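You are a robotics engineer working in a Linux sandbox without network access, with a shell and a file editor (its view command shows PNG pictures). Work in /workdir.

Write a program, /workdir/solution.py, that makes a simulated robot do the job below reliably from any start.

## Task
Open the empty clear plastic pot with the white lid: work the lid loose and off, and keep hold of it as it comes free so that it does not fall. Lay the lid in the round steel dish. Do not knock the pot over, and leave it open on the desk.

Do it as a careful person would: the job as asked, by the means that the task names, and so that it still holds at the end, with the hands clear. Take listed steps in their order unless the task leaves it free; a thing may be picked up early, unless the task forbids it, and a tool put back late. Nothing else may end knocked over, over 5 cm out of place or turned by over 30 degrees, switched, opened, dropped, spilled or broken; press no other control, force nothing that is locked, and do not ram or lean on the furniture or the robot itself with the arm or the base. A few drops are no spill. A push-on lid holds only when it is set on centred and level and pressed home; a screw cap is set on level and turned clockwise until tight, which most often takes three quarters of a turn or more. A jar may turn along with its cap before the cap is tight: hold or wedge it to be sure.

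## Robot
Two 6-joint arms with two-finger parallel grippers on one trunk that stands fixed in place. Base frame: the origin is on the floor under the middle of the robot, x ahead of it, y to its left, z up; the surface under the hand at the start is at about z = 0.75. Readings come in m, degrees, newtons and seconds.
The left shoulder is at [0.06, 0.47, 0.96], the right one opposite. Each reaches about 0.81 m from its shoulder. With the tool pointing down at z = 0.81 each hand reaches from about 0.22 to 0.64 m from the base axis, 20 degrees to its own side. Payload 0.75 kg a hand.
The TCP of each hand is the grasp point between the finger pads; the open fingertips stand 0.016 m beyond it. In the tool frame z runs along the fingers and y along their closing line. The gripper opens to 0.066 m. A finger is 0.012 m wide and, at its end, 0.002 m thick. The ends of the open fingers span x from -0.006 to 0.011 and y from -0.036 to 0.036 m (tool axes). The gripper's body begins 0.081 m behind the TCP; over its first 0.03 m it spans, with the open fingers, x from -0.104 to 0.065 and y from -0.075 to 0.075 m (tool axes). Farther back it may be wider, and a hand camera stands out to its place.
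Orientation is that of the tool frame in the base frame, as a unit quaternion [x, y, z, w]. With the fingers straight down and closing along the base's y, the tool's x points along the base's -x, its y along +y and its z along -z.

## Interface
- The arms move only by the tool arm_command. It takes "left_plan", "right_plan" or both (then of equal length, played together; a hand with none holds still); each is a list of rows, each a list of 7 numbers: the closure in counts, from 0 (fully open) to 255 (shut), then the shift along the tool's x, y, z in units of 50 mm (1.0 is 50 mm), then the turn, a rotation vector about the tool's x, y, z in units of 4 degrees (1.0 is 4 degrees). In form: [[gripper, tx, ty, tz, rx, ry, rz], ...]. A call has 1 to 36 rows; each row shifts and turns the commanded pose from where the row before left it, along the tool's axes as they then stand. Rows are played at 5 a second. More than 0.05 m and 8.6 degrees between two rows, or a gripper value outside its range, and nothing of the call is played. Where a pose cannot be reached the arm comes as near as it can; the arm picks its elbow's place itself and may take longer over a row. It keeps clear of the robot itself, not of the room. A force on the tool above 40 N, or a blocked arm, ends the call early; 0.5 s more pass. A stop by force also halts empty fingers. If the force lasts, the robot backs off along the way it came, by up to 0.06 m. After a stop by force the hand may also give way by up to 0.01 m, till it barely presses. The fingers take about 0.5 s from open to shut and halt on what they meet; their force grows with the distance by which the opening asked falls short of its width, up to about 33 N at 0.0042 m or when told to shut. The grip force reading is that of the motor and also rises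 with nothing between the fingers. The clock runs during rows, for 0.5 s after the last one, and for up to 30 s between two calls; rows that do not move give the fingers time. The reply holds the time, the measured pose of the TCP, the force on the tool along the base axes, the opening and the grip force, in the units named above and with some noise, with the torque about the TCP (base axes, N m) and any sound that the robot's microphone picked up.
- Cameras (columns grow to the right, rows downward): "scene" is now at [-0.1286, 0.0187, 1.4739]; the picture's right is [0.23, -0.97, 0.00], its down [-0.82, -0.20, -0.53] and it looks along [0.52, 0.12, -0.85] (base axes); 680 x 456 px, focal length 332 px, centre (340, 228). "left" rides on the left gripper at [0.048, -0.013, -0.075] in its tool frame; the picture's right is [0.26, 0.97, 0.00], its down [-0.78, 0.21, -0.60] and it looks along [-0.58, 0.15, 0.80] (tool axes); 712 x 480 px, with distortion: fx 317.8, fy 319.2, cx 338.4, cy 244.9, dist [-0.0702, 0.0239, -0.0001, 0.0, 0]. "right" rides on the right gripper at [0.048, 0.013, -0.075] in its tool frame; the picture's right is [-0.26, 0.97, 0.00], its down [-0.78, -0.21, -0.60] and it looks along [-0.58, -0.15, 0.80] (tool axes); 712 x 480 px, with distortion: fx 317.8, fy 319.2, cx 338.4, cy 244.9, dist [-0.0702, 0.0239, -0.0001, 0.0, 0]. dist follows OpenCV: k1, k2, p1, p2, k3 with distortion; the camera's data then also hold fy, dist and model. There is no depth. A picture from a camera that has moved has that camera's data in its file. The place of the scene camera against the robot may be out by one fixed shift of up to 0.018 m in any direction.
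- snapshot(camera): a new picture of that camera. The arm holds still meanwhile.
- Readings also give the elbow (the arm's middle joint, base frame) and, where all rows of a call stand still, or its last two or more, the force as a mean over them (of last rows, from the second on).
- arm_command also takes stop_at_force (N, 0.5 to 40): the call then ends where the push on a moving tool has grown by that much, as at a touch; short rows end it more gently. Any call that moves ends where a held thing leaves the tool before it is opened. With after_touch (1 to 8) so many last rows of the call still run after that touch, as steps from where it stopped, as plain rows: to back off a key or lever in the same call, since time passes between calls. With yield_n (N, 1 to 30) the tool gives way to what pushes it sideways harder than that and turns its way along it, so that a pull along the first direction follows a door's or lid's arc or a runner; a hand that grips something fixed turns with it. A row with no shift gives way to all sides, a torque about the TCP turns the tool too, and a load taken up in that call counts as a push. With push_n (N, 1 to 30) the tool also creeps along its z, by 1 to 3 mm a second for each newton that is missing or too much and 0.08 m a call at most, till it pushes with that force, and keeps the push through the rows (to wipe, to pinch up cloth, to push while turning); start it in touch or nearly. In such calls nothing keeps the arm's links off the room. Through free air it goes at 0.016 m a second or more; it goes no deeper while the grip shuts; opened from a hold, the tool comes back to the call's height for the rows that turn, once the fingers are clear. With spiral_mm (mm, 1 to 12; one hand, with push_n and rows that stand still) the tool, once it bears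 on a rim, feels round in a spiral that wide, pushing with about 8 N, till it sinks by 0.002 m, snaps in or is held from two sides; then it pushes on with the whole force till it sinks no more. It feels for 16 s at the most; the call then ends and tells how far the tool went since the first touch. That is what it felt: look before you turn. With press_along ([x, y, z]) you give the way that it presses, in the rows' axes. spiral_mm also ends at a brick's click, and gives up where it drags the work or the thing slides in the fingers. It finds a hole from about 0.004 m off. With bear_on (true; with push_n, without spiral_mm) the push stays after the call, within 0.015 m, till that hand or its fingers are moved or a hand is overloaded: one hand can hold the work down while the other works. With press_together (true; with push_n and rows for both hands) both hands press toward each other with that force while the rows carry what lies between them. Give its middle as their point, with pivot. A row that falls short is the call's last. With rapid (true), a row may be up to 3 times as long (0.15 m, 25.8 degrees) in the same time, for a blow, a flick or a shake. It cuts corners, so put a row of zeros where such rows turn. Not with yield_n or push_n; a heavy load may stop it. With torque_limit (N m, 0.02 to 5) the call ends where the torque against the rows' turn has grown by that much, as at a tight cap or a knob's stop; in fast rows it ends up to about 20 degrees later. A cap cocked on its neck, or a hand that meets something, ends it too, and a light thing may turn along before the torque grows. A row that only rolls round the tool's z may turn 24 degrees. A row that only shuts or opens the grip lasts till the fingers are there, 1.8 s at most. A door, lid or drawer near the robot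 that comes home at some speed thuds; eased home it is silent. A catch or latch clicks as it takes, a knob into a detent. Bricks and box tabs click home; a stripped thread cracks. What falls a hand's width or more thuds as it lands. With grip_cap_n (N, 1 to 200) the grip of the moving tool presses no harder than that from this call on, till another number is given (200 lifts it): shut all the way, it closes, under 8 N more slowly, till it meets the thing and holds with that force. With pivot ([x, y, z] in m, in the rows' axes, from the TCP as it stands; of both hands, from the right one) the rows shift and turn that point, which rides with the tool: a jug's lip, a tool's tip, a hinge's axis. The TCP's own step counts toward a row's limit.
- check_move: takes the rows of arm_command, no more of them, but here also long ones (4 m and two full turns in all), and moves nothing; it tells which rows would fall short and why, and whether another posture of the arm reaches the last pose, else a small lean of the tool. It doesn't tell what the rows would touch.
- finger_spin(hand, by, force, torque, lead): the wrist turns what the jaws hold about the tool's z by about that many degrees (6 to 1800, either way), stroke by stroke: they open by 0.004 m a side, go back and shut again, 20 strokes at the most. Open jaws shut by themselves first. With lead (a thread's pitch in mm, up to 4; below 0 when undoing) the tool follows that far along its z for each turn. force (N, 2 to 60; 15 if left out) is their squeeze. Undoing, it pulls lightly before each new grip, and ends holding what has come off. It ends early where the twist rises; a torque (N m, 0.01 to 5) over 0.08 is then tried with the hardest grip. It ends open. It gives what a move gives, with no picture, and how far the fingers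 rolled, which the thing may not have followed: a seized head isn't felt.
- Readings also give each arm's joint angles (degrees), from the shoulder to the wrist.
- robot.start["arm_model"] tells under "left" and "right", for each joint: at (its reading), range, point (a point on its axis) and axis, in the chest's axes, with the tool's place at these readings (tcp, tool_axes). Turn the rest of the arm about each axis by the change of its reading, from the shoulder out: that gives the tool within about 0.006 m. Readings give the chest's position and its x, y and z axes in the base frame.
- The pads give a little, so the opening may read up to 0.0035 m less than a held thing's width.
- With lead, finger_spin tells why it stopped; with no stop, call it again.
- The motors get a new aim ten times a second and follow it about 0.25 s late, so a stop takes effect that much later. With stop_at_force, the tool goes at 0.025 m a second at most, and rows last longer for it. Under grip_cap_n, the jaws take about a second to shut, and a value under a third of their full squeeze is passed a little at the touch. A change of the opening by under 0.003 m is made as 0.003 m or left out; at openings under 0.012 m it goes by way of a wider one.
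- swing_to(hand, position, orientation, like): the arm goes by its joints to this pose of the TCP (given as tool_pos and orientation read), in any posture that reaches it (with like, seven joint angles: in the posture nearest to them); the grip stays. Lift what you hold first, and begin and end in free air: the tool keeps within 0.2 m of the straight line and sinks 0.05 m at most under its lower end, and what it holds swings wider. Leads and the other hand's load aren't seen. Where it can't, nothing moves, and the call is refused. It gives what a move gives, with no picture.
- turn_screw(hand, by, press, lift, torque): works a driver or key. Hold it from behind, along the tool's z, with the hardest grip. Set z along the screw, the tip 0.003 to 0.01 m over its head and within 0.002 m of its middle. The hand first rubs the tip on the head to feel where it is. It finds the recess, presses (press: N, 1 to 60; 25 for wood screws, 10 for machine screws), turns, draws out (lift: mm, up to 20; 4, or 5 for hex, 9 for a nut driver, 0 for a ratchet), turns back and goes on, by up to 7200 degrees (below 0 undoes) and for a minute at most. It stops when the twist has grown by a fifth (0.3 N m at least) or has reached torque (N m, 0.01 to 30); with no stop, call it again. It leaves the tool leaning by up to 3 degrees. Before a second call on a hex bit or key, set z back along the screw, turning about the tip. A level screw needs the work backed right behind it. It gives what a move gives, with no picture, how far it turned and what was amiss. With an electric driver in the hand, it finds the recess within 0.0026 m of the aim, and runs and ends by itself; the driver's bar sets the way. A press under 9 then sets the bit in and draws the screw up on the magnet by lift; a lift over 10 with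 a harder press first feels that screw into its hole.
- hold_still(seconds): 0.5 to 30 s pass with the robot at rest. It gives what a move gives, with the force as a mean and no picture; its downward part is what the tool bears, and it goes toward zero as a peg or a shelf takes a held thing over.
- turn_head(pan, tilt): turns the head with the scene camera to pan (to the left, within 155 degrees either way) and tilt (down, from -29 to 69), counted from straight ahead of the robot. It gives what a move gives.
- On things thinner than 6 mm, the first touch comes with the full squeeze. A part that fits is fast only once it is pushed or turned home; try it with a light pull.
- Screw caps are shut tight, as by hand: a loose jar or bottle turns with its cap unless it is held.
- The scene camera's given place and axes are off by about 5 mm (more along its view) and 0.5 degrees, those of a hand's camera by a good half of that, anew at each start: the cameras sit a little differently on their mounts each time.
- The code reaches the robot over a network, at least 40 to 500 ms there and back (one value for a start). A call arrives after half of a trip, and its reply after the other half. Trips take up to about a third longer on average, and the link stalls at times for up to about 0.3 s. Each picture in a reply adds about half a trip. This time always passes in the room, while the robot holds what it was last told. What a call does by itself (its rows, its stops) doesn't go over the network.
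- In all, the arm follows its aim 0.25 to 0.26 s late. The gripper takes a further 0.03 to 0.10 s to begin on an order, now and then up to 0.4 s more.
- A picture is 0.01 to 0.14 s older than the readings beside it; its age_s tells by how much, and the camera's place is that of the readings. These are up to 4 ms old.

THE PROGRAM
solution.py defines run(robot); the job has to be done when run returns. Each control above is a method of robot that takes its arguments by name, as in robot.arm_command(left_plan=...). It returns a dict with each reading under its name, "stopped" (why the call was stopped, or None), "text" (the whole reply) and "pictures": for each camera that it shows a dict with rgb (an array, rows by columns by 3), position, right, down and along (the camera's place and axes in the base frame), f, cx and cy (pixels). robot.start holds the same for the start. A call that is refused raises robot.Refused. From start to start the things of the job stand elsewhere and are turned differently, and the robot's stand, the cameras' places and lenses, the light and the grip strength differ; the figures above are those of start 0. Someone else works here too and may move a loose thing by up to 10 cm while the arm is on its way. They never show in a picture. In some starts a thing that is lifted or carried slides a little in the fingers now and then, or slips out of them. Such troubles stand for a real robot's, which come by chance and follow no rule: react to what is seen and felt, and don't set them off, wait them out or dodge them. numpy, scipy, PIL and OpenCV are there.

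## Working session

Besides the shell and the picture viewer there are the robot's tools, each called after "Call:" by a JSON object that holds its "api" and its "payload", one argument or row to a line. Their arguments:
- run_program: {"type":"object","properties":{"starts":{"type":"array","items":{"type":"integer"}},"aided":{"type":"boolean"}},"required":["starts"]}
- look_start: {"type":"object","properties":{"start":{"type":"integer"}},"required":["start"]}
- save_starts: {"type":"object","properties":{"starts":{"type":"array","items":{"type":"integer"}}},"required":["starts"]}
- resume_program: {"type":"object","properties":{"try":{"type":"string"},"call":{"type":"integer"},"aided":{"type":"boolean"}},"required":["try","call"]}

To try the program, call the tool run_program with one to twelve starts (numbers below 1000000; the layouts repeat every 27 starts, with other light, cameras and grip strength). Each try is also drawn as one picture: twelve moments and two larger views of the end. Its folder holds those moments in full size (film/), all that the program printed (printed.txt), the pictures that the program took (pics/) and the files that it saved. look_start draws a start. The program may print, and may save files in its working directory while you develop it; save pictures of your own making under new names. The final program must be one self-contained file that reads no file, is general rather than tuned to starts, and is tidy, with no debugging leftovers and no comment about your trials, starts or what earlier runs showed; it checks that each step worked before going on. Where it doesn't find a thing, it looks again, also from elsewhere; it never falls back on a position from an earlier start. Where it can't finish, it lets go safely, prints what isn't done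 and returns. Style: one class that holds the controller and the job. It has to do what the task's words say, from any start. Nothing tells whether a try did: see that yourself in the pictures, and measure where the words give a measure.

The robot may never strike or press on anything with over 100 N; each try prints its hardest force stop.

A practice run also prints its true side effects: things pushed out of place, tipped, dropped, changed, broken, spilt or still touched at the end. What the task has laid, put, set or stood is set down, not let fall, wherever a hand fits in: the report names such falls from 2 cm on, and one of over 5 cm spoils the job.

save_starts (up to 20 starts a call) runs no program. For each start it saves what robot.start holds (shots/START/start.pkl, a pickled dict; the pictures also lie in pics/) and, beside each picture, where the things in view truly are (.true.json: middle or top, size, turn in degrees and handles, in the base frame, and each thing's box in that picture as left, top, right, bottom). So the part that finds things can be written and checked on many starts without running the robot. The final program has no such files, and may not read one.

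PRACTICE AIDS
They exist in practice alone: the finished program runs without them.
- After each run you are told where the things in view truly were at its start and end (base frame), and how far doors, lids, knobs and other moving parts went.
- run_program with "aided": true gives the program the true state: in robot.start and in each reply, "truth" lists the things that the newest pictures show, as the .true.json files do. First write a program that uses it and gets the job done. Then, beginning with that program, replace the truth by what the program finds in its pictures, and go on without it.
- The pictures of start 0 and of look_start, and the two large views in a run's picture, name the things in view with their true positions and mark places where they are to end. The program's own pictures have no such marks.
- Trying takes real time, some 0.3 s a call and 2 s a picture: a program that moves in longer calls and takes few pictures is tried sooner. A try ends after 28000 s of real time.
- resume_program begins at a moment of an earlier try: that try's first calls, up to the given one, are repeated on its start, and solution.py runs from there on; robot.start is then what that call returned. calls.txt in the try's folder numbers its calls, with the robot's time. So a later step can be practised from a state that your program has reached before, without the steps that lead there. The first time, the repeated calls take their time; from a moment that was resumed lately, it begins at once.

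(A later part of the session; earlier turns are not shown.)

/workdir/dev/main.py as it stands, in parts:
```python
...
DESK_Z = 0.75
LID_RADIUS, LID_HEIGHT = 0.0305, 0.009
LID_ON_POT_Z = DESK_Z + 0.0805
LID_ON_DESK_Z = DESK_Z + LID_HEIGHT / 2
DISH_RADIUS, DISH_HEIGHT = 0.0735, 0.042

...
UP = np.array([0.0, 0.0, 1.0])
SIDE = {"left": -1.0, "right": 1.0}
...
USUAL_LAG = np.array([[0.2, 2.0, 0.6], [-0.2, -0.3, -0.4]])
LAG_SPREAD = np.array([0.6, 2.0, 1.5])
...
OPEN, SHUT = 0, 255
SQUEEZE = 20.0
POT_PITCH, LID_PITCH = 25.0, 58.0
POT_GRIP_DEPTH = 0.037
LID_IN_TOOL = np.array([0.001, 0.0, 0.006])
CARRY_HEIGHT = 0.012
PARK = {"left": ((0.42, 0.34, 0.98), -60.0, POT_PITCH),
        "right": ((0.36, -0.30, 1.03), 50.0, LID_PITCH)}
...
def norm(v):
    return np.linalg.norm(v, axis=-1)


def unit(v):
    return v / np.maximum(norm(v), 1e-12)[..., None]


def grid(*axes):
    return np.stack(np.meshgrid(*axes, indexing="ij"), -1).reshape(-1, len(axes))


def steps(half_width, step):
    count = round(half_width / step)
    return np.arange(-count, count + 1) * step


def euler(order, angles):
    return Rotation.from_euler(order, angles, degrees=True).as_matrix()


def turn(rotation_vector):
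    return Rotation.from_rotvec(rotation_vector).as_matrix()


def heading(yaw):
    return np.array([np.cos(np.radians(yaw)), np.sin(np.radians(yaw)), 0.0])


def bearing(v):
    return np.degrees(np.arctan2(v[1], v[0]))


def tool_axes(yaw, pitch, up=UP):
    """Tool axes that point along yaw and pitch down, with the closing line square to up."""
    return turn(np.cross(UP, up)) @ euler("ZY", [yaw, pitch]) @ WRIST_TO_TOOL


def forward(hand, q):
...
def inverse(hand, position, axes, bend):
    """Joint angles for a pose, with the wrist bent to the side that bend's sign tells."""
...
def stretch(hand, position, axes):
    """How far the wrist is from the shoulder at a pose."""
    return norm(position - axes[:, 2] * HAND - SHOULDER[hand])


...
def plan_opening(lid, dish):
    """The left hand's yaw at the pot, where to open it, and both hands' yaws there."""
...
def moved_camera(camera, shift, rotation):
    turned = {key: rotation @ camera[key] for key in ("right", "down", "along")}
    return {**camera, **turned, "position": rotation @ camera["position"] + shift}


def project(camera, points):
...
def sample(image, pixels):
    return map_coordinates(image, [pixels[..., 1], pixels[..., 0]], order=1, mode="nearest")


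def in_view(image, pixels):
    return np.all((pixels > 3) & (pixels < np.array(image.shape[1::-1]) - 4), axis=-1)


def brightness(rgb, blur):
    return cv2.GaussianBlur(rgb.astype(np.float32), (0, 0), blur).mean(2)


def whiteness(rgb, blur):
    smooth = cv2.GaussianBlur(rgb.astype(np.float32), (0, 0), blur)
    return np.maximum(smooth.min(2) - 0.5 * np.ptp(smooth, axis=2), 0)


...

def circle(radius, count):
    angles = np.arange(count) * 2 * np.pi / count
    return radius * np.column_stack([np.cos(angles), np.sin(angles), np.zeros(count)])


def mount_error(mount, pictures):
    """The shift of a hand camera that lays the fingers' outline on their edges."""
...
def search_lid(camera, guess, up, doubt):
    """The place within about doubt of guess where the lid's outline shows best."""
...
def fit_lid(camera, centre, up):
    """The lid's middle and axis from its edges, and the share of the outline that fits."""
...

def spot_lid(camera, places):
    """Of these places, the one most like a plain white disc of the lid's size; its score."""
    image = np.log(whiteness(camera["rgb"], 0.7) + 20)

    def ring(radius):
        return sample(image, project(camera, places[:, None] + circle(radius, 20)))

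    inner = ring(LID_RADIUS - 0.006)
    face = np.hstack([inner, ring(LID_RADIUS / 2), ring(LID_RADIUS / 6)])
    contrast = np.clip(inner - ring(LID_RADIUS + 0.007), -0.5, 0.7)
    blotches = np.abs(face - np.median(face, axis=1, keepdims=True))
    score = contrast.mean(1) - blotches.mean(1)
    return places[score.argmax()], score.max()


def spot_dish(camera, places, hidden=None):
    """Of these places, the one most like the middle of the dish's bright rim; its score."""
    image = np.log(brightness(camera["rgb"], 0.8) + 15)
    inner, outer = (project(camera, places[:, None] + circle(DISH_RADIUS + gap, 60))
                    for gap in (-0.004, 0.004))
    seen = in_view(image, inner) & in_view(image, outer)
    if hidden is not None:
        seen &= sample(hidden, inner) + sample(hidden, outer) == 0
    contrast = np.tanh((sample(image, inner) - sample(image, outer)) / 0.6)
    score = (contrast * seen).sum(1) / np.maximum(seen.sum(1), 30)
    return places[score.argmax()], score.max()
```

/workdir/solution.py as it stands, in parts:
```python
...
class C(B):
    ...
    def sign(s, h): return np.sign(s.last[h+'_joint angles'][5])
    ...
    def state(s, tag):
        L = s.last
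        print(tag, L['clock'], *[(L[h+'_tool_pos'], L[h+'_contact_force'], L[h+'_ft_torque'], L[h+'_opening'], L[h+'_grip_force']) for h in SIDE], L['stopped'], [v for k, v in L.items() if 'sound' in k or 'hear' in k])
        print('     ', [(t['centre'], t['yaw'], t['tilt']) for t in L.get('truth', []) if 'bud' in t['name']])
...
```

View /tmp/a.png

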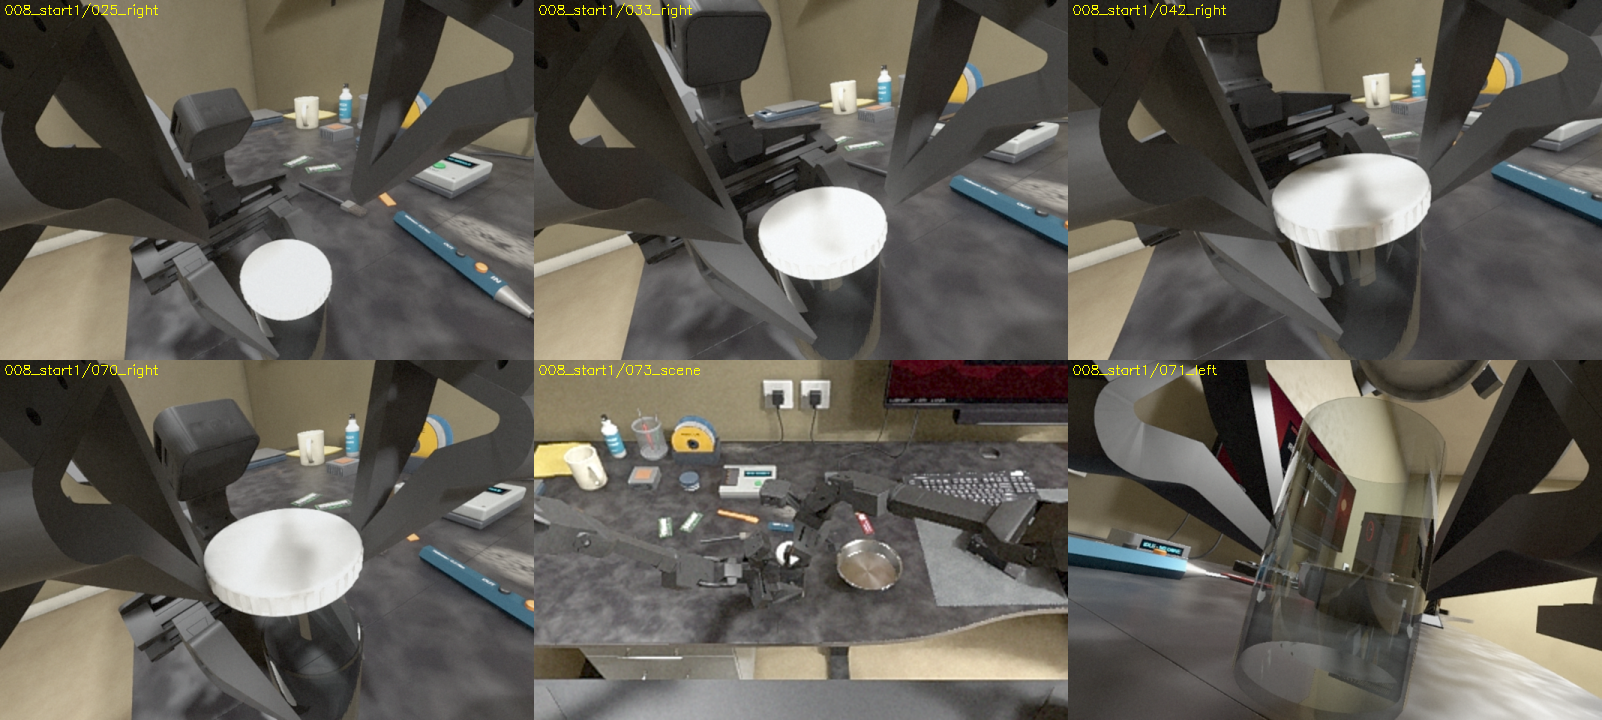

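```bash
cd /workdir && cat > /tmp/t3.py <<'E'
exec(open('dev/main.py').read())
import pickle,json,time
np.set_printoptions(precision=2,suppress=True,linewidth=200)
prof=[]
ims=[]
for i in range(27):
    cam=pickle.load(open(f'shots/{i}/start.pkl','rb'))['pictures']['scene']
    T={}
    for c in ['scene','left','right']:
        for th in json.load(open(f'shots/{i}/pics/000_{c}.true.json'))['things']: T[th['name']]=th
    D=np.array(T['steel parts dish']['centre']); D[2]=.792
    image = np.log(brightness(cam["rgb"], 0.6) + 15)
    places=np.vstack([grid(np.arange(.2,.72,.003),np.arange(-.4,.46,.003),[.792])])
    def ring(r): return sample(image, project(cam, places[:, None] + circle(r, 48)))
    R={k:ring(DISH_RADIUS+k*1e-3) for k in (-45,-25,-7,-4,-1,5,10)}
    out=(R[5]+R[10])/2; rim=np.maximum(R[-1],R[-4]); face=(R[-45]+R[-25])/2
    a=np.tanh((rim-out)/.5); b=np.tanh((face-out)/.4); c=np.tanh((R[-1]-R[5])/.3); d=np.tanh((R[-1]-np.maximum(R[5],R[-7]))/.3); e=np.tanh((R[-1]-R[5]-np.abs(R[5]-R[10]))/.3)
    f=np.tanh((rim-R[5])/.3)
    V=[(2*a+b).mean(1)/3, (a+b+c).mean(1)/3, (2*c+b).mean(1)/3,(2*f+b).mean(1)/3,(2*e+b).mean(1)/3,(c+b+d).mean(1)/3, np.minimum(f,b+.5).mean(1)]
    near=norm(places-D)<.045
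    prof.append([[v[near].max(),v[norm(places-D)>.06].max()] for v in V])
    p=places[V[0].argmax()]; u=project(cam,p).astype(int)
    im=cv2.resize(cam['rgb'][u[1]-40:u[1]+40,u[0]-40:u[0]+40],None,fx=2.5,fy=2.5,interpolation=cv2.INTER_CUBIC)
    for q in project(cam,p+circle(DISH_RADIUS,16)): cv2.circle(im,tuple(((q-u+40+.5)*2.5).astype(int).tolist()),1,(255,0,0),-1)
    ims.append(im)
prof=np.array(prof)
print(prof[:,:,0].min(0),prof[:,:,0].mean(0)); print(prof[:,:,1].max(0),prof[:,:,1].mean(0)); print((prof[:,:,0]-prof[:,:,1]).min(0))
cv2.imwrite('/tmp/a.png',np.vstack([np.hstack(ims[i:i+9]) for i in (0,9,18)])[...,::-1])
E
python3 /tmp/t3.py
```

```text
[0.56 0.5  0.48 0.55 0.22 0.35 0.5 ] [0.75 0.76 0.76 0.78 0.54 0.6  0.77]
[0.52 0.47 0.47 0.55 0.33 0.32 0.51] [0.44 0.42 0.41 0.48 0.3  0.27 0.42]
[ 0.04  0.02  0.04  0.02 -0.1   0.08  0.02]
```

View /tmp/a.png

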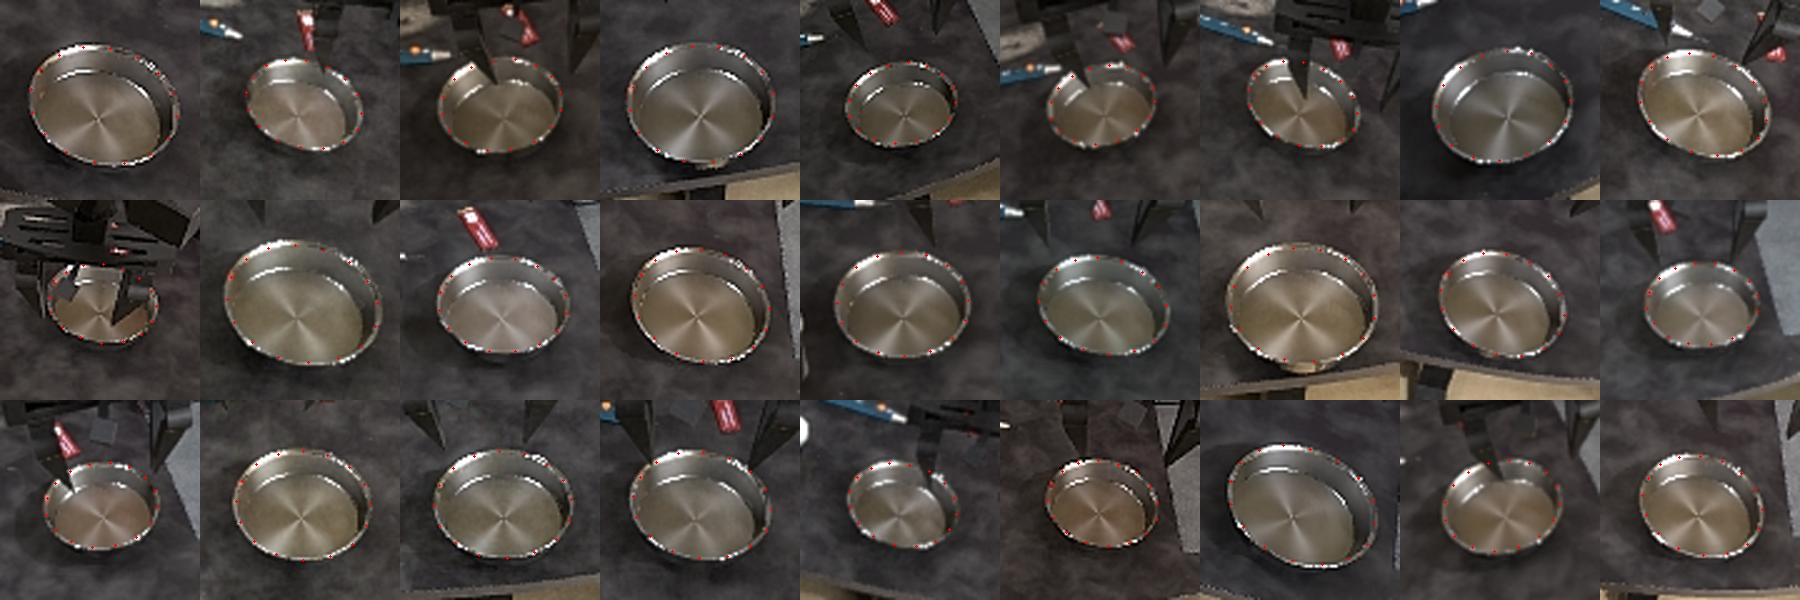

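```bash
cd /workdir && cat > /tmp/t3.py <<'E'
exec(open('dev/main.py').read())
import pickle,json,time
np.set_printoptions(precision=2,suppress=True,linewidth=200)
DISH_RADIUS=.074
def spot_dish(camera, places, hidden=None):
    image = np.log(brightness(camera["rgb"], 0.6) + 15)
    def ring(places, radius):
        return sample(image, project(camera, places[:, None] + circle(radius, 48)))
    def score(places, radius, gap):
        rim, outside = ring(places, radius), ring(places, radius + gap)
        face = (ring(places, radius*.4) + ring(places, radius*.7))/2
        wall = ring(places, radius - gap)
        return (np.tanh((rim-outside)/.3) + np.tanh((face-outside)/.4) + np.tanh((rim-np.maximum(outside,wall))/.3)).mean(1)/3
    rough = score(places, DISH_RADIUS, .008)
    places = (places[np.argsort(-rough)[:30], None] + grid(steps(.004,.001), steps(.004,.001), [0])).reshape(-1,3)
    rs=DISH_RADIUS + steps(.003,.001)
    s = np.array([score(places, r, .006) for r in rs])
    return places[s.max(0).argmax()], s.max(), rs[s.max(1).argmax()]
E=[]
for i in range(27):
    cam=pickle.load(open(f'shots/{i}/start.pkl','rb'))['pictures']['scene']
    T={}
    for c in ['scene','left','right']:
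        for th in json.load(open(f'shots/{i}/pics/000_{c}.true.json'))['things']: T[th['name']]=th
    L=np.array(T['bud pot lid']['centre']);D=np.array(T['steel parts dish']['centre'])
    A=grid(np.arange(.2,.72,.004),np.arange(-.4,.46,.004),[0.])
    l,sl=spot_lid(cam,A+UP*LID_ON_POT_Z); l,sl=spot_lid(cam,l+grid(steps(.004,.001), steps(.004,.001), [0]))
    t=time.time()
    d,sd,r=spot_dish(cam,A+UP*.792); t=time.time()-t
    d2,sd2,_=spot_dish(cam,A[norm(A[:,:2]-d[:2])>.04]+UP*.792)
    print(i,((l-L)[:2]*1000).round(),((d-D)[:2]*1000).round(),'%.2f %.2f %.3f'%(sd,sd2,r),round(t,1), end=' | ' if i%2==0 else '\n'); E.append(((d-D)-(l-L))[:2]*1000)
print(np.mean(E,0),np.std(E,0))
E
python3 /tmp/t3.py
```

```text
0 [12. 14.] [9. 7.] 0.71 0.30 0.073 0.6 | 1 [-1.  6.] [-4.  8.] 0.58 0.26 0.071 0.5
2 [17.  6.] [12.  0.] 0.62 0.28 0.074 0.5 | 3 [3. 4.] [-1.  3.] 0.69 0.30 0.074 0.5
4 [27.  0.] [23. -3.] 0.63 0.29 0.074 0.5 | 5 [24.  1.] [24. -5.] 0.54 0.29 0.074 0.6
6 [19.  0.] [14. -4.] 0.55 0.26 0.074 0.5 | 7 [26.  8.] [20.  4.] 0.70 0.25 0.075 0.5
8 [12. 20.] [16. 13.] 0.71 0.26 0.074 0.5 | 9 [14.  2.] [10. -5.] 0.42 0.26 0.074 0.5
10 [26. -4.] [ 19. -10.] 0.67 0.30 0.076 0.6 | 11 [16.  5.] [13.  3.] 0.62 0.31 0.073 0.5
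12 [16.  1.] [11. -2.] 0.75 0.22 0.073 0.5 | 13 [5. 2.] [ 2. -1.] 0.70 0.27 0.073 0.6
14 [ 5. -5.] [ 4. -9.] 0.63 0.25 0.074 0.5 | 15 [29. 13.] [26.  3.] 0.66 0.26 0.076 0.6
16 [4. 6.] [-1.  6.] 0.67 0.25 0.072 0.5 | 17 [20.  5.] [18.  1.] 0.57 0.29 0.074 0.6
18 [20.  6.] [18.  1.] 0.59 0.27 0.074 0.5 | 19 [3. 5.] [2. 1.] 0.72 0.32 0.073 0.5
20 [19.  5.] [15.  4.] 0.70 0.29 0.072 0.5 | 21 [ 2. -1.] [-1. -5.] 0.68 0.27 0.073 0.5
22 [11.  1.] [ 6. -2.] 0.52 0.29 0.074 0.6 | 23 [-1. -6.] [-5. -6.] 0.68 0.25 0.072 0.5
24 [6. 7.] [ 6. -1.] 0.74 0.28 0.073 0.5 | 25 [11.  7.] [7. 4.] 0.55 0.29 0.074 0.6
26 [17. -7.] [12. -8.] 0.70 0.28 0.074 0.5 | [-3.22 -3.85] [2.2  2.69]
```

```bash
cd /workdir && python3 - <<'E'
s=open('dev/main.py').read()
s=s[:s.index('def spot_lid(')]
s=s.replace("DISH_RADIUS, DISH_HEIGHT = 0.0735, 0.042","DISH_RADIUS, DISH_RIM_Z = 0.074, DESK_Z + 0.042")
s=s.replace('''def circle(radius, count):
    angles = np.arange(count) * 2 * np.pi / count
    return radius * np.column_stack([np.cos(angles), np.sin(angles), np.zeros(count)])
''','''def circle(radius, count, up=UP):
    angles = np.arange(count) * 2 * np.pi / count
    level = np.column_stack([np.cos(angles), np.sin(angles), np.zeros(count)])
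    return radius * level @ turn(np.cross(UP, up)).T
''')
s=s.replace('''CARRY_HEIGHT = 0.012
''','''CARRY_HEIGHT = 0.014
HELD_OPENING = {"left": (0.049, 0.058), "right": (0.056, 0.063)}
HEAD_POSES = ((0.0, 50.0), (20.0, 58.0), (-20.0, 58.0), (0.0, 40.0))
''')
s+='''def spot_lid(camera, places):
    """Near these places, the one most like a plain white disc of the lid's size; its score."""
    image = np.log(whiteness(camera["rgb"], 0.7) + 20)

    def scores(centres):
        outer, *face = (sample(image, project(camera, centres[:, None] + circle(radius, 20)))
                        for radius in LID_RADIUS * np.array([1.23, 0.8, 0.5, 0.17]))
        contrast = np.clip(face[0] - outer, -0.5, 0.7)
        face = np.hstack(face)
        blotches = np.abs(face - np.median(face, axis=1, keepdims=True))
        return contrast.mean(1) - blotches.mean(1)

    near = places[scores(places).argmax()] + grid(*[steps(0.008, 0.001)] * 2, [0.0])
    score = scores(near)
    return near[score > score.max() - 0.03].mean(0), score.max()


def spot_dish(camera, places, up=UP, hidden=None):
    """Near these places, the one most like the middle of the dish's bright rim; its score."""
    image = np.log(brightness(camera["rgb"], 0.6) + 15)

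    def scores(centres, radius, gap):
        rings = [project(camera, centres[:, None] + circle(r, 48, up))
                 for r in (radius + gap, radius, radius - gap, 0.7 * radius, 0.4 * radius)]
        desk, rim, wall, *floor = (sample(image, ring) for ring in rings)
        seen = in_view(image, rings[0]) & in_view(image, rings[2])
        if hidden is not None:
            seen &= sample(hidden, rings[0]) + sample(hidden, rings[2]) == 0
        likeness = (np.tanh((rim - desk) / 0.3) + np.tanh((np.mean(floor, 0) - desk) / 0.4)
                    + np.tanh((rim - np.maximum(desk, wall)) / 0.3)) / 3
        return (likeness * seen).sum(1) / np.maximum(seen.sum(1), 30)

    best = places[np.argsort(-scores(places, DISH_RADIUS, 0.008))[:30]]
    near = (best[:, None] + grid(*[steps(0.003, 0.001)] * 2, [0.0])).reshape(-1, 3)
    score = np.max([scores(near, DISH_RADIUS + r, 0.006) for r in steps(0.003, 0.001)], 0)
    return near[score.argmax()], score.max()


def desk_places(z):
    return grid(np.arange(0.2, 0.72, 0.004), np.arange(-0.4, 0.46, 0.004), [z])


# ---------------------------------------------------------------- the robot at work

class PotOpener:
    """Drives both arms and does the job. A step that fails raises RuntimeError."""

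    def __init__(self, robot):
        self.robot, self.state = robot, robot.start
        self.aim = {hand: self.pose(hand) for hand in SIDE}
        self.closure = dict.fromkeys(SIDE, OPEN)
        self.lag = {hand: USUAL_LAG.copy() for hand in SIDE}
        self.mount, self.mount_shift, self.finger_views = {}, {}, {}
        for hand, (position, axes) in self.aim.items():
            camera = robot.start["pictures"][hand]
            self.mount[hand] = moved_camera(camera, -axes.T @ position, axes.T)
            self.finger_views[hand] = [camera["rgb"]]
        self.head = None
        self.popped = False
        self.pot_home = None

    # ---- moving

    def pose(self, hand):
        return (np.array(self.state[hand + "_tool_pos"]),
                Rotation.from_quat(self.state[hand + "_orientation"]).as_matrix())

    def joints(self, hand, position, axes):
        return inverse(hand, position, axes, self.state[hand + "_joint angles"][5])

    def holds(self, hand):
        least, most = HELD_OPENING[hand]
        return self.closure[hand] == SHUT and least < self.state[hand + "_opening"] < most

    def command(self, hand, poses, **options):
        """Lead the commanded pose through these poses, a row or more for each."""
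        rows = []
        for position, axes in poses:
            start, start_axes = self.aim[hand]
            twist = Rotation.from_matrix(start_axes.T @ axes).as_rotvec()
            count = int(max(norm(position - start) / 0.045, np.degrees(norm(twist)) / 8)) + 1
            for i in range(count):
                shift = (start_axes @ turn(twist * i / count)).T @ (position - start)
                row = np.append(shift / 0.05, np.degrees(twist) / 4) / count
                rows.append([self.closure[hand], *row.tolist()])
            self.aim[hand] = position, axes
        for first in range(0, len(rows), 36):
            plan = {hand + "_plan": rows[first:first + 36]}
            self.state = self.robot.arm_command(**plan, **options)
            self.popped |= "pop" in self.state["text"]
            if self.state["stopped"]:
                self.aim[hand] = self.pose(hand)
                raise RuntimeError(f"the {hand} arm was stopped ({self.state['stopped']})")

    def move(self, hand, position, axes, step=0.015, free=True):
        """Go straight to a pose and tell the miss.

        Each big joint is commanded ahead by the lag that friction gives it in the way it
        is turning. Moves through free air bring these lags up to date.
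        """
        start, start_axes = self.pose(hand)
        twist = Rotation.from_matrix(axes @ start_axes.T).as_rotvec()
        count = int(max(norm(position - start) / step, np.degrees(norm(twist)) / 4)) + 2
        before = self.joints(hand, start, start_axes)
        lag = before - self.joints(hand, *self.aim[hand])
        before, way, poses = before[:3], np.zeros(3), []
        falling, rising = self.lag[hand]
        for part in (1 - np.cos(np.pi * np.arange(1, count + 1) / count)) / 2:
            q = self.joints(hand, start + (position - start) * part,
                            turn(twist * part) @ start_axes)
            turning = np.abs(q[:3] - before) > 0.08
            way = np.where(turning, np.sign(q[:3] - before), way)
            before = np.where(turning, q[:3], before)
            lag[:3] = np.select([way < 0, way > 0], [falling, rising], lag[:3])
            poses.append(forward(hand, q - lag))
        self.command(hand, poses + poses[-1:])
        if free:
            found = (self.joints(hand, *self.pose(hand)) - self.joints(hand, *poses[-1]))[:3]
            learnt = [np.where(way < 0, found, np.maximum(falling, found)),
                      np.where(way > 0, found, np.minimum(rising, found))]
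            self.lag[hand] = np.clip(learnt, USUAL_LAG - LAG_SPREAD, USUAL_LAG + LAG_SPREAD)
        return self.pose(hand)[0] - position

    def settle(self, hand, position, axes, step=0.015, within=0.0025):
        """Go to a pose through free air and correct till the hand is there."""
        for _ in range(4):
            miss = norm(self.move(hand, position, axes, step))
            if miss < within:
                return
        if miss > within + 0.006:
            raise RuntimeError(f"the {hand} hand does not get to its place")

    def lower(self, hand, position, axes):
        """Go down toward a pose, and on if need be, till something bears the hand up."""
        for depth in np.arange(0.003, 0.032, 0.004):
            if self.move(hand, position - depth * UP, axes, 0.004, free=False)[2] > 0.005:
                return
        raise RuntimeError(f"the {hand} hand finds nothing to set its load on")

    def relax(self, hand):
        """Stop pressing, without moving."""
        q = self.joints(hand, *self.pose(hand))
        lag = q - self.joints(hand, *self.aim[hand])
        lag[:3] = self.lag[hand].mean(0)
        self.command(hand, [forward(hand, q - lag)] * 2)

    def grip(self, hand, closure):
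        self.closure[hand] = closure
        self.command(hand, [self.aim[hand]] * 3, grip_cap_n=SQUEEZE)

    def park(self, hand):
        """Take the hand up and out of the scene camera's view of the work."""
        position, yaw, pitch = PARK[hand]
        position, axes = np.array(position), tool_axes(yaw, pitch)
        here, here_axes = self.pose(hand)
        if here[2] < 0.92:
            self.move(hand, np.append(here[:2], 0.94), here_axes, 0.02)
        if self.state[hand + "_joint angles"][5] * SIDE[hand] > 0:
            self.move(hand, position, axes, 0.025)
            return
        like = np.insert(inverse(hand, position, axes, SIDE[hand]), 2, 0.0)
        swing = dict(hand=hand, position=position.tolist(), like=like.tolist(),
                     orientation=Rotation.from_matrix(axes).as_quat().tolist())
        try:
            self.state = self.robot.swing_to(**swing)
        except self.robot.Refused:
            self.move(hand, position + 0.05 * UP, here_axes, 0.025)
            self.state = self.robot.swing_to(**swing)
        self.aim[hand] = position, axes

    # ---- seeing

    def look(self, name):
        """A new picture; a hand camera's place is put right by the fingers that it sees."""
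        camera = self.robot.snapshot(camera=name)["pictures"][name]
        if name not in SIDE:
            return camera
        views = self.finger_views[name]
        if self.closure[name] == OPEN and len(views) < 4:
            views.append(camera["rgb"])
            self.mount_shift[name] = mount_error(self.mount[name], views)
        return moved_camera(camera, self.pose(name)[1] @ self.mount_shift[name], np.eye(3))

    def overviews(self):
        """Pictures of the desk, from one point of view after another."""
        for head in HEAD_POSES:
            if head != self.head:
                self.state, self.head = self.robot.turn_head(pan=head[0], tilt=head[1]), head
            yield self.look("scene")
        yield self.look("right")

    def survey(self, lid_z):
        """Roughly where the lid, taken to be at this height, and the dish's rim are."""
        for camera in self.overviews():
            lid, lid_score = spot_lid(camera, desk_places(lid_z))
            dish, dish_score = spot_dish(camera, desk_places(DISH_RIM_Z))
            if lid_score > 0.48 and dish_score > 0.38:
                return lid, dish
        raise RuntimeError("the lid and the dish are not both in sight")

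    def see_lid(self, hand, guess, up, doubt, least=0.6):
        """The lid's middle and axis as this hand's readings have them, or None."""
        camera = self.look(hand)
        lid, up, share = fit_lid(camera, search_lid(camera, guess, up, doubt), up)
        return (lid, up) if share > least else None

    def track_lid(self, hand, guess, up, doubt):
        seen = self.see_lid(hand, guess, up, doubt) or self.see_lid(hand, guess, up, 2 * doubt)
        if seen is None:
            raise RuntimeError(f"the {hand} hand does not see the lid where it was")
        return seen

    # ---- the steps of the job

    def take_pot(self):
        lid, dish = self.survey(LID_ON_POT_Z)
        yaw, up = plan_opening(lid, dish)[0], UP

        def stand(back, height):
            ahead = tool_axes(yaw, 0, up)[:, 2]
            return lid - back * ahead + height * up, tool_axes(yaw, POT_PITCH, up)

        self.move("left", *stand(0.10, 0.09), 0.02)
        lid, up = self.track_lid("left", lid, up, 0.06)
        self.settle("left", *stand(0.07, 0.05), within=0.006)
        lid, up = self.track_lid("left", lid, up, 0.012)
        for back in (0.065, 0.045):
            self.settle("left", *stand(back, -POT_GRIP_DEPTH), within=0.003)
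            seen = self.see_lid("left", lid, up, 0.008, least=0.5)
            if seen:
                aside = self.pose("left")[1][:, 1]
                lid = lid + aside * ((seen[0] - lid) @ aside)
        self.settle("left", *stand(0, -POT_GRIP_DEPTH), step=0.005, within=0.003)
        self.grip("left", SHUT)
        if not self.holds("left"):
            raise RuntimeError("the left hand has missed the pot")
        self.pot_home = self.pose("left")
        return yaw

    def carry_pot(self, position, axes):
        here, here_axes = self.pose("left")
        self.settle("left", here + CARRY_HEIGHT * UP, here_axes, 0.005, within=0.005)
        self.settle("left", position + CARRY_HEIGHT * UP, axes, 0.01, within=0.005)
        self.lower("left", position, axes)

    def bring_pot(self, yaw):
        lid, dish = self.survey(LID_ON_POT_Z)
        _, spot, left_yaw, right_yaw, pitch = plan_opening(lid, dish)
        position, axes = self.pose("left")
        if norm(spot - lid) > 0.015 or abs(left_yaw - yaw) > 6:
            self.carry_pot(position + spot - lid, euler("Z", left_yaw - yaw) @ axes)
            lid, dish = self.survey(LID_ON_POT_Z)
        return lid, dish, right_yaw, pitch

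    def take_lid(self, lid, yaw, pitch):
        up = UP

        def stand(back, height):
            axes, ahead = tool_axes(yaw, pitch, up), tool_axes(yaw, 0, up)[:, 2]
            return lid - axes @ LID_IN_TOOL - back * ahead + height * up, axes

        self.move("right", *stand(0.06, 0.085), 0.02)
        lid, up = self.track_lid("right", lid, up, 0.05)
        self.settle("right", *stand(0.04, 0.035), within=0.005)
        lid, up = self.track_lid("right", lid, up, 0.01)
        self.settle("right", *stand(0.028, 0), step=0.008)
        for _ in range(3):
            lid, up = self.track_lid("right", lid, up, 0.006)
            if norm(stand(0, 0)[0] - self.pose("right")[0]) < 0.003:
                break
            self.move("right", *stand(0, 0), 0.004)
        self.grip("right", SHUT)
        if not self.holds("right"):
            raise RuntimeError("the right hand has missed the lid")
        return self.track_lid("right", lid, up, 0.006)

    def work_lid_off(self, lid, up):
        def gap():
            return (self.pose("right")[0] - self.pose("left")[0]) @ up

        (position, axes), closed = self.pose("right"), gap()
        self.popped = False
        for stroke in range(1, 15):
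            twist = turn(np.radians(3) * (-1) ** stroke * up)
            self.move("right", position + 0.006 * stroke * up, twist @ axes, 0.003, free=False)
            if not (self.holds("left") and self.holds("right")):
                raise RuntimeError("a hand has lost its hold while the lid was pulled")
            if gap() - closed > (0.012 if self.popped else 0.05):
                return
        raise RuntimeError("the lid does not come off")

    def lay_lid(self, lid, up, dish):
        position, axes = self.pose("right")

        def awkwardness(angle):
            turned = turn(np.radians(angle) * up) @ axes
            bend = inverse("right", dish - 0.035 * UP, turned, 1)[4]
            return (1000 * max(stretch("right", dish, turned) - 0.55, 0) + max(28 - bend, 0)
                    + 0.05 * abs(angle))

        self.settle("right", lid + 0.03 * up, axes, 0.006, within=0.005)
        axes = turn(np.radians(min(steps(60, 5), key=awkwardness)) * up) @ axes
        ahead = unit(np.cross(axes[:, 1], up))
        self.settle("right", dish + 0.065 * up - 0.05 * ahead, axes, 0.012, within=0.008)
        self.look("right")
        self.look("scene")
        self.settle("right", dish + 0.03 * up - 0.008 * ahead, axes, 0.012, within=0.004)
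        self.look("right")
        self.settle("right", dish - 0.012 * up - 0.008 * ahead, axes, 0.008, within=0.004)
        self.look("right")
        self.lower("right", dish - 0.022 * up - 0.008 * ahead, axes)
        self.relax("right")
        self.look("right")
        self.grip("right", OPEN)
        self.look("right")
        self.move("right", self.pose("right")[0] + 0.07 * up, axes, 0.008)
        self.look("right")
        self.park("right")

    def put_pot_back(self):
        position, axes = self.pot_home
        if norm(self.pose("left")[0] - position) > 0.015:
            self.carry_pot(position, axes)
        else:
            self.lower("left", np.append(self.pose("left")[0][:2], position[2]), axes)
        self.relax("left")
        self.grip("left", OPEN)
        position, axes = self.pose("left")
        back = -heading(bearing(axes[:, 2]))
        self.move("left", position + 0.07 * back + 0.02 * UP, axes, 0.006)
        self.look("left")
        self.park("left")

    def run(self):
        for hand in ("right", "left"):
            self.park(hand)
        seen, dish, yaw, pitch = self.bring_pot(self.take_pot())
        lid, up = self.take_lid(seen, yaw, pitch)
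        self.work_lid_off(lid, up)
        self.lay_lid(lid, up, dish + lid - seen)
        self.put_pot_back()
        self.look("scene")


def run(robot):
    PotOpener(robot).run()
'''
open('dev/main.py','w').write(s)
E
cat > dev/debug.py <<'E'


# ======== debug wrapper
import pickle as _pk, time as _tm, traceback as _tb
np.set_printoptions(precision=4, suppress=True, linewidth=250)
_log = []
def _L(*a): _log.append(' '.join(str(x) for x in a))
def _wrap(name, after, cls=True):
    f = getattr(PotOpener, name) if cls else globals()[name]
    def g(*a, **k):
        r = f(*a, **k); after(r, *a, **k); return r
    if cls: setattr(PotOpener, name, g)
    else: globals()[name] = g
def _tr(s):
    return ' '.join('%s%s t%s' % (t['name'].split()[-1], t['centre'], t['tilt']) for t in s.state.get('truth', []) if 'bud' in t['name'] or 'steel' in t['name'])
def _mv(r, s, h, p, R, *a, **k):
    S = s.state
    _L('#%d' % s.robot.n, S['clock'], 'move', h, np.array(S[h+'_tool_pos']), 'miss', (r*1000).round(1), 'lag', (s.joints(h, *s.pose(h)) - s.joints(h, *s.aim[h]))[:3].round(2), 'b%.0f' % S[h+'_joint angles'][5], 'F', np.round(S[h+'_contact_force']), 'op', S['left_opening'], S['right_opening'], _tr(s))
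_wrap('move', _mv)
_wrap('grip', lambda r, s, h, c: _L('#%d' % s.robot.n, s.state['clock'], 'GRIP', h, c, s.state[h+'_tool_pos'], s.state[h+'_opening'], s.state[h+'_grip_force'], _tr(s)))
_cams = {}; _S = []
def _lk(r, s, n):
    _S[:] = [s, n]
    _cams[s.robot.n] = dict({k: v for k, v in r.items() if k != 'rgb'}, name=n, pose=s.pose(n) if n in SIDE else None, pose_right=s.pose('right'), pose_left=s.pose('left'))
    _L('#%d' % s.robot.n, 'look', n, (s.mount_shift[n]*1000).round(1) if n in SIDE else '')
_wrap('look', _lk)
def _fl(r, cam, c, up):
    s, n = _S; p, R = s.pose(n if n in SIDE else 'right')
    _cams[s.robot.n].setdefault('fit', []).append((c, up, r))
    _L('    fit', r[0], 'up', np.degrees(r[1][:2]).round(1), 'share %.2f' % r[2], 'in tool', (R.T @ (r[0]-p)*1000).round(1))
_wrap('fit_lid', _fl, False)
_wrap('search_lid', lambda r, cam, *a: _cams[_S[0].robot.n].setdefault('search', []).append(a), False)
_wrap('spot_lid', lambda r, *a, **k: _L('    spot_lid', r[0], '%.2f' % r[1]), False)
def _sd(r, cam, places, *a, **k):
    _cams[_S[0].robot.n].setdefault('dish', []).append((places.mean(0), a[:1], r)); _L('    spot_dish', r[0], '%.2f' % r[1], 'from guess', ((r[0]-places.mean(0))*1000).round())
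_wrap('spot_dish', _sd, False)
_wrap('plan_opening', lambda r, *a, **k: _L('    plan', *r), False)
class _R:
    def __init__(s, r): s.r = r; s.n = 0; s.start = r.start; s.Refused = r.Refused
    def __getattr__(s, k):
        def f(**kw):
            s.n += 1
            try: o = getattr(s.r, k)(**kw)
            except s.r.Refused as e: _L('#%d' % s.n, 'REFUSED', k, e); print('REFUSED', k, e); raise
            snd = [v for q, v in o.items() if 'sound' in q or 'hear' in q]
            if snd: _L('#%d' % s.n, 'SOUND', snd)
            if o.get('stopped'): _L('#%d' % s.n, 'STOPPED', o['stopped']); print('#%d' % s.n, 'STOPPED', o['stopped'])
            return o
        return f
_RE = RuntimeError
class RuntimeError(_RE):
    def __init__(s, m): super().__init__(m); _L('TROUBLE', m); print('TROUBLE', m)
def run(robot):
    try: PotOpener(_R(robot)).run()
    except Exception: print(_tb.format_exc()[-600:])
    finally:
        open('log.txt', 'w').write('\n'.join(_log) + '\n'); _pk.dump(_cams, open('cams.pkl', 'wb'))
E
cat > dev/b.sh <<'E'
cd /workdir; cat dev/main.py dev/debug.py > solution.py; python3 -m py_compile solution.py; python3 -m pyflakes dev/main.py 2>/dev/null; true
E
sh dev/b.sh; python3 -c "
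exec(open('/workdir/dev/main.py').read()); print(euler('Z',10.))"
```

```text
[[ 0.98480775 -0.17364818  0.        ]
 [ 0.17364818  0.98480775  0.        ]
 [ 0.          0.          1.        ]]
```

Call:
{"api": "run_program", "payload": {
  "starts": [1],
  "aided": true
}}

```text
start 1: the program ran to its end; ended at 92 s after 55 calls; force stops 0; side effects: none; picture: runs/009_start1/film.png
truly, at the start (base frame, m): cotton bud pot middle [0.424, 0.022, 0.791], turned 53.0 degrees; dish top [0.477, -0.154, 0.764], turned -145.0 degrees; bud pot lid middle [0.424, 0.022, 0.831], turned 53.0 degrees; steel parts dish middle [0.477, -0.154, 0.771], turned -145.0 degrees; dust brush middle [0.592, 0.186, 0.755], turned -79.0 degrees; unscrew key middle [0.619, -0.003, 0.77], slid to -0.0 (shut 0.0, open 0.002); tighten key middle [0.615, -0.024, 0.77], slid to -0.0 (shut 0.0, open 0.002); electric screwdriver middle [0.621, 0.009, 0.759], turned -99.0 degrees; screwdriver bit middle [0.607, -0.077, 0.759], turned to 0.0 degrees (shut 0.0, open 360.0); paste spreader middle [0.675, 0.17, 0.754], turned -106.0 degrees; red solid state drive middle [0.65, -0.165, 0.753], turned 104.0 degrees; spare memory module middle [0.655, 0.29, 0.752], turned -109.0 degrees
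truly, at the end (base frame, m): cotton bud pot middle [0.431, 0.018, 0.791], turned 53.0 degrees; dish top [0.477, -0.154, 0.764], turned -146.0 degrees; bud pot lid middle [0.478, -0.153, 0.768], turned 56.0 degrees; steel parts dish middle [0.477, -0.154, 0.771], turned -146.0 degrees; returned memory module middle [0.635, 0.355, 0.752], turned -76.0 degrees; dust brush middle [0.592, 0.186, 0.755], turned -79.0 degrees; spare memory module middle [0.655, 0.29, 0.752], turned -109.0 degrees; upper memory module middle [0.435, -0.619, 0.846], turned -95.0 degrees; power supply middle [0.553, -0.504, 0.775], turned -137.0 degrees; lower memory module middle [0.434, -0.629, 0.843], turned -95.0 degrees; paste spreader middle [0.675, 0.17, 0.754], turned -106.0 degrees; control key middle [0.685, -0.316, 0.77], slid to -0.0 (shut 0.0, open 0.003); menu key middle [0.687, -0.34, 0.77], slid to -0.0 (shut 0.0, open 0.003); red solid state drive middle [0.65, -0.165, 0.753], turned 104.0 degrees; alt key middle [0.688, -0.364, 0.77], slid to -0.0 (shut 0.0, open 0.003); mainboard middle [0.466, -0.65, 0.801], turned -95.0 degrees
truly, parts that move: unscrew key slides from 0 (shut) to 2 (open) mm: -0 at the start, -0 to -0 on the way, -0 at the end; tighten key slides from 0 (shut) to 2 (open) mm: -0 at the start, -0 to -0 on the way, -0 at the end; screwdriver bit turns from 0 (shut) to 360 (open) degrees: 0 at the start, 0 to 0 on the way, 0 at the end; short flex cable turns from -60 (shut) to 60 (open) degrees: -0 at the start, -0 to -0 on the way, -0 at the end; aerial lead turns from -60 (shut) to 60 (open) degrees: -0.1 at the start, -0.1 to -0.1 on the way, -0.1 at the end; upper front memory clip turns from 0 (shut) to 10 (open) degrees: 0 at the start, 0 to 0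 on the way, 0 at the end; lower front memory clip turns from 0 (shut) to 10 (open) degrees: 0 at the start, 0 to 0 on the way, 0 at the end; upper rear memory clip turns from 0 (shut) to 10 (open) degrees: 0 at the start, 0 to 0 on the way, 0 at the end
```

```bash
cd /workdir && cat runs/009_start1/log.txt | sed 's/dish\[.*//' | cut -c1-220; ls runs/009_start1/pics | grep png | tr '\n' ' '
```

```text
#1 4.0 move right [ 0.3579 -0.3026  1.0361] miss [-2.1 -2.6  6.1] lag [-0.31  0.75 -0.23] b51 F [14.  7.  5.] op 0.0659 0.0659 pot[0.424, 0.022, 0.791] t0 lid[0.424, 0.022, 0.831] t0 
#4 look scene 
    spot_lid [0.4278 0.0278 0.8305] 0.69
    spot_dish [ 0.477 -0.147  0.792] 0.54 from guess [  19. -177.   -0.]
    plan -85.0 [0.4278 0.0278 0.8305] -85.0 85.0 58.0
#5 13.7 move left [0.4164 0.1281 0.9165] miss [-2.7  0.7 -4. ] lag [-0.24  0.07  1.02] b-52 F [-12.   7.   3.] op 0.0659 0.0659 pot[0.424, 0.022, 0.791] t0 lid[0.424, 0.022, 0.831] t0 
#6 look left [-0.2  1.6  2. ]
    fit [0.4529 0.0279 0.8384] up [-0.3  0.8] share 0.97 in tool [ 27.2  28.7 126.1]
#7 16.5 move left [0.4456 0.0965 0.8867] miss [-0.9 -1.8 -0.7] lag [-0.11  0.39  0.56] b-51 F [-13.   8.   5.] op 0.0659 0.0659 pot[0.424, 0.022, 0.791] t0 lid[0.424, 0.022, 0.831] t0 
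#8 look left [0.2 1.6 0.8]
    fit [0.4511 0.0262 0.837 ] up [-0.2  1.2] share 0.86 in tool [16.4  0.  84.7]
#9 19.4 move left [0.4472 0.0915 0.7981] miss [ 1.6  1.3 -0.6] lag [-0.22  0.31  0.58] b-52 F [-12.   8.   8.] op 0.0659 0.0659 pot[0.424, 0.022, 0.791] t0 lid[0.424, 0.022, 0.831] t0 
#10 look left [0.  1.6 1.6]
    fit [0.4489 0.0215 0.8397] up [-3.   3.8] share 0.81 in tool [-66.5  -4.6  46.8]
#11 21.5 move left [0.4422 0.0687 0.8008] miss [-2.5 -1.3  1.7] lag [ 0.08 -0.07  1.1 ] b-50 F [-11.   9.   8.] op 0.0659 0.0659 pot[0.424, 0.022, 0.791] t0 lid[0.424, 0.022, 0.831] t0 
#12 22.9 move left [0.4455 0.0699 0.7976] miss [ 0.8 -0.1 -1.5] lag [0.17 0.24 0.9 ] b-50 F [-13.   6.   8.] op 0.0659 0.0659 pot[0.424, 0.022, 0.791] t0 lid[0.424, 0.022, 0.831] t0 
#13 look left [0.  1.6 1.6]
    fit [0.4489 0.0222 0.8399] up [-2.4  3.2] share 0.73 in tool [-58.   -0.6  26.7]
#14 26.3 move left [0.4492 0.0268 0.7989] miss [ 0.5  1.6 -1.1] lag [-0.14  0.36  0.96] b-47 F [-11.  10.   6.] op 0.0659 0.0659 pot[0.424, 0.022, 0.791] t0 lid[0.424, 0.022, 0.831] t0 
#15 28.2 GRIP left 255 [0.4499, 0.0262, 0.799] 0.0525 19.7 pot[0.427, 0.022, 0.791] t0 lid[0.427, 0.022, 0.831] t0 
#16 look scene 
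    spot_lid [0.431  0.0259 0.8305] 0.64
    spot_dish [ 0.477 -0.147  0.792] 0.54 from guess [  19. -177.   -0.]
    plan -85.0 [0.431  0.0259 0.8305] -85.0 85.0 58.0
#17 33.6 move right [ 0.4254 -0.0364  0.9224] miss [-0.1 -0.2  1.3] lag [-0.14 -0.75  1.15] b49 F [-16. -15.  -3.] op 0.0525 0.0659 pot[0.428, 0.022, 0.791] t0 lid[0.428, 0.022, 0.831] t0 
#18 look right [ 0.8  1.8 -2. ]
    fit [0.4291 0.0263 0.8403] up [ 1.1 -1.7] share 0.98 in tool [ -9.6   2.9 102.9]
#19 36.3 move right [ 0.4251 -0.0179  0.8811] miss [-1.1 -0.8  1.4] lag [-0.06 -0.9   0.9 ] b46 F [-15. -14.   1.] op 0.0525 0.0659 pot[0.428, 0.022, 0.791] t0 lid[0.428, 0.022, 0.831] t0 
#20 look right [ 0.8  1.8 -2. ]
    fit [0.4297 0.0255 0.8391] up [ 1.  -1.9] share 0.93 in tool [-13.7  -1.9  59. ]
#21 39.0 move right [ 0.4293 -0.0043  0.8435] miss [ 2.2  0.5 -0.2] lag [-0.36 -0.35 -0.05] b42 F [-12. -14.   5.] op 0.0525 0.0659 pot[0.428, 0.021, 0.791] t0 lid[0.428, 0.021, 0.831] t0 
#22 look right [ 0.6  1.8 -1.6]
    fit [0.4304 0.0252 0.8381] up [ 1.  -2.2] share 0.83 in tool [-21.5   1.1  21. ]
#23 42.1 move right [0.4292 0.0241 0.8438] miss [-1.1  1.4  0.1] lag [-0.1  -0.56  0.43] b42 F [-8. -9.  4.] op 0.0525 0.0659 pot[0.428, 0.021, 0.791] t0 lid[0.428, 0.021, 0.831] t0 
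#24 look right [ 0.6  1.8 -1.6]
    fit [0.4286 0.0244 0.8377] up [ 1.2 -1.9] share 0.88 in tool [3.3 0.6 5.1]
#25 44.3 GRIP right 255 [0.4295, 0.0245, 0.8436] 0.0605 18.2 pot[0.429, 0.022, 0.791] t0 lid[0.429, 0.022, 0.831] t0 
#26 look right [ 0.6  1.8 -1.6]
    fit [0.4295 0.0251 0.8375] up [ 1.1 -2. ] share 0.90 in tool [2.9 0.  5.3]
#27 46.3 move right [0.43   0.0246 0.8437] miss [ 0.4  0.3 -5.9] lag [-0.13  1.54 -0.61] b41 F [17. 18. -3.] op 0.0525 0.0605 pot[0.429, 0.022, 0.791] t0 lid[0.429, 0.022, 0.831] t0 
#28 SOUND ['pop']
#28 48.3 move right [0.4291 0.0249 0.8567] miss [-0.6  0.8  1.1] lag [0.11 1.37 0.53] b46 F [-8. -5. -7.] op 0.0525 0.0605 pot[0.429, 0.021, 0.791] t0 lid[0.429, 0.022, 0.844] t0 
#29 49.8 move right [0.4273 0.0236 0.8566] miss [ -2.7  -0.4 -10.9] lag [0.05 1.61 0.85] b47 F [-6. -4. -8.] op 0.0525 0.0605 pot[0.429, 0.021, 0.791] t0 lid[0.427, 0.021, 0.844] t1 
#30 51.4 move right [0.4291 0.0239 0.863 ] miss [-0.9 -0.1 -4.5] lag [0.07 2.28 0.27] b48 F [-4. -2. -9.] op 0.0525 0.0605 pot[0.429, 0.021, 0.791] t0 lid[0.428, 0.021, 0.85] t1 
#31 56.5 move right [ 0.4777 -0.1984  0.8685] miss [3.2 1.6 6.2] lag [-0.02  1.96 -0.82] b50 F [18.  9. -6.] op 0.0525 0.0605 pot[0.429, 0.021, 0.791] t0 lid[0.475, -0.199, 0.858] t1 
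#32 look right [ 0.6  1.8 -1.6]
#33 look scene 
#34 59.4 move right [ 0.475  -0.1574  0.829 ] miss [-0.7 -0.5  0.3] lag [-0.09 -0.74  0.52] b45 F [-15.  -9.   5.] op 0.0525 0.0605 pot[0.429, 0.021, 0.791] t0 lid[0.472, -0.159, 0.818] t1 
#35 look right [ 0.6  1.8 -1.6]
#36 62.1 move right [ 0.4744 -0.155   0.7869] miss [-0.5  0.4  0.1] lag [-0.01 -0.9   0.91] b41 F [-14.  -7.   5.] op 0.0525 0.0605 pot[0.429, 0.021, 0.791] t0 lid[0.471, -0.157, 0.777] t1 
#37 look right [ 0.6  1.8 -1.6]
#38 64.4 move right [ 0.4787 -0.1518  0.7861] miss [ 4.   3.3 12.3] lag [-0.06 -1.91  0.26] b41 F [-20. -12.  18.] op 0.0525 0.0608 pot[0.428, 0.021, 0.791] t0 lid[0.475, -0.153, 0.776] t2 
#40 look right [ 0.6  1.8 -1.6]
#41 67.4 GRIP right 0 [0.48, -0.1515, 0.787] 0.0659 0.1 pot[0.429, 0.021, 0.791] t0 lid[0.475, -0.153, 0.768] t0 
#42 look right [ 0.6  1.8 -1.6]
#43 70.7 move right [ 0.4845 -0.1543  0.8585] miss [ 3.1 -0.4  1.6] lag [0.03 1.71 0.96] b48 F [ -3.  -0. -10.] op 0.0525 0.0659 pot[0.429, 0.021, 0.791] t0 lid[0.478, -0.153, 0.768] t0 
#44 look right [ 0.6  1.8 -1.6]
#45 73.2 move right [ 0.4852 -0.1545  0.9415] miss [ 0.7 -0.2  1.5] lag [-0.03  1.72  0.65] b58 F [ -1.  -1. -10.] op 0.0525 0.0659 pot[0.429, 0.021, 0.791] t0 lid[0.478, -0.153, 0.768] t0 
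#46 76.4 move right [ 0.3572 -0.3007  1.0319] miss [-2.8 -0.7  1.9] lag [-0.11  0.89 -0.33] b51 F [14.  6.  2.] op 0.0525 0.0659 pot[0.429, 0.021, 0.791] t0 lid[0.478, -0.153, 0.768] t0 
#47 77.7 move left [0.4519 0.024  0.7991] miss [ 1.  -0.7  3.1] lag [-0.02  0.14  0.94] b-47 F [-13.  10.  10.] op 0.0525 0.0659 pot[0.429, 0.02, 0.791] t0 lid[0.478, -0.153, 0.768] t0 
#48 79.3 move left [0.4529 0.0226 0.799 ] miss [ 2.  -2.1  7. ] lag [-0.05 -0.04  0.56] b-47 F [-12.   9.  12.] op 0.0525 0.0659 pot[0.43, 0.018, 0.791] t0 lid[0.478, -0.153, 0.768] t0 
#50 82.0 GRIP left 0 [0.4534, 0.0226, 0.7984] 0.0659 0.1 pot[0.431, 0.018, 0.791] t0 lid[0.478, -0.153, 0.768] t0 
#51 85.7 move left [0.4462 0.0947 0.811 ] miss [-0.9  2.4 -7.4] lag [ 0.02  2.68 -0.36] b-52 F [ 12.  -8. -10.] op 0.0659 0.0659 pot[0.431, 0.018, 0.791] t0 lid[0.478, -0.153, 0.768] t0 
#52 look left [0.  1.6 1.6]
#53 88.6 move left [0.4463 0.0943 0.943 ] miss [ 0.1 -0.4  3. ] lag [0.07 2.36 1.  ] b-50 F [-2.  2. -8.] op 0.0659 0.0659 pot[0.431, 0.018, 0.791] t0 lid[0.478, -0.153, 0.768] t0 
#54 91.8 move left [0.4185 0.3402 0.9815] miss [-1.5  0.2  1.5] lag [ 0.03  1.82 -0.08] b-56 F [14.  0. -4.] op 0.0659 0.0659 pot[0.431, 0.018, 0.791] t0 lid[0.478, -0.153, 0.768] t0 
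#55 look scene 
000_left.png 000_right.png 000_scene.png 005_scene.png 007_left.png 010_left.png 012_left.png 016_left.png 020_scene.png 023_right.png 025_right.png 028_right.png 030_right.png 033_right.png 041_right.png 042_scene.png 044_right.png 046_right.png 050_right.png 053_right.png 055_right.png 066_left.png 070_scene.png 
```

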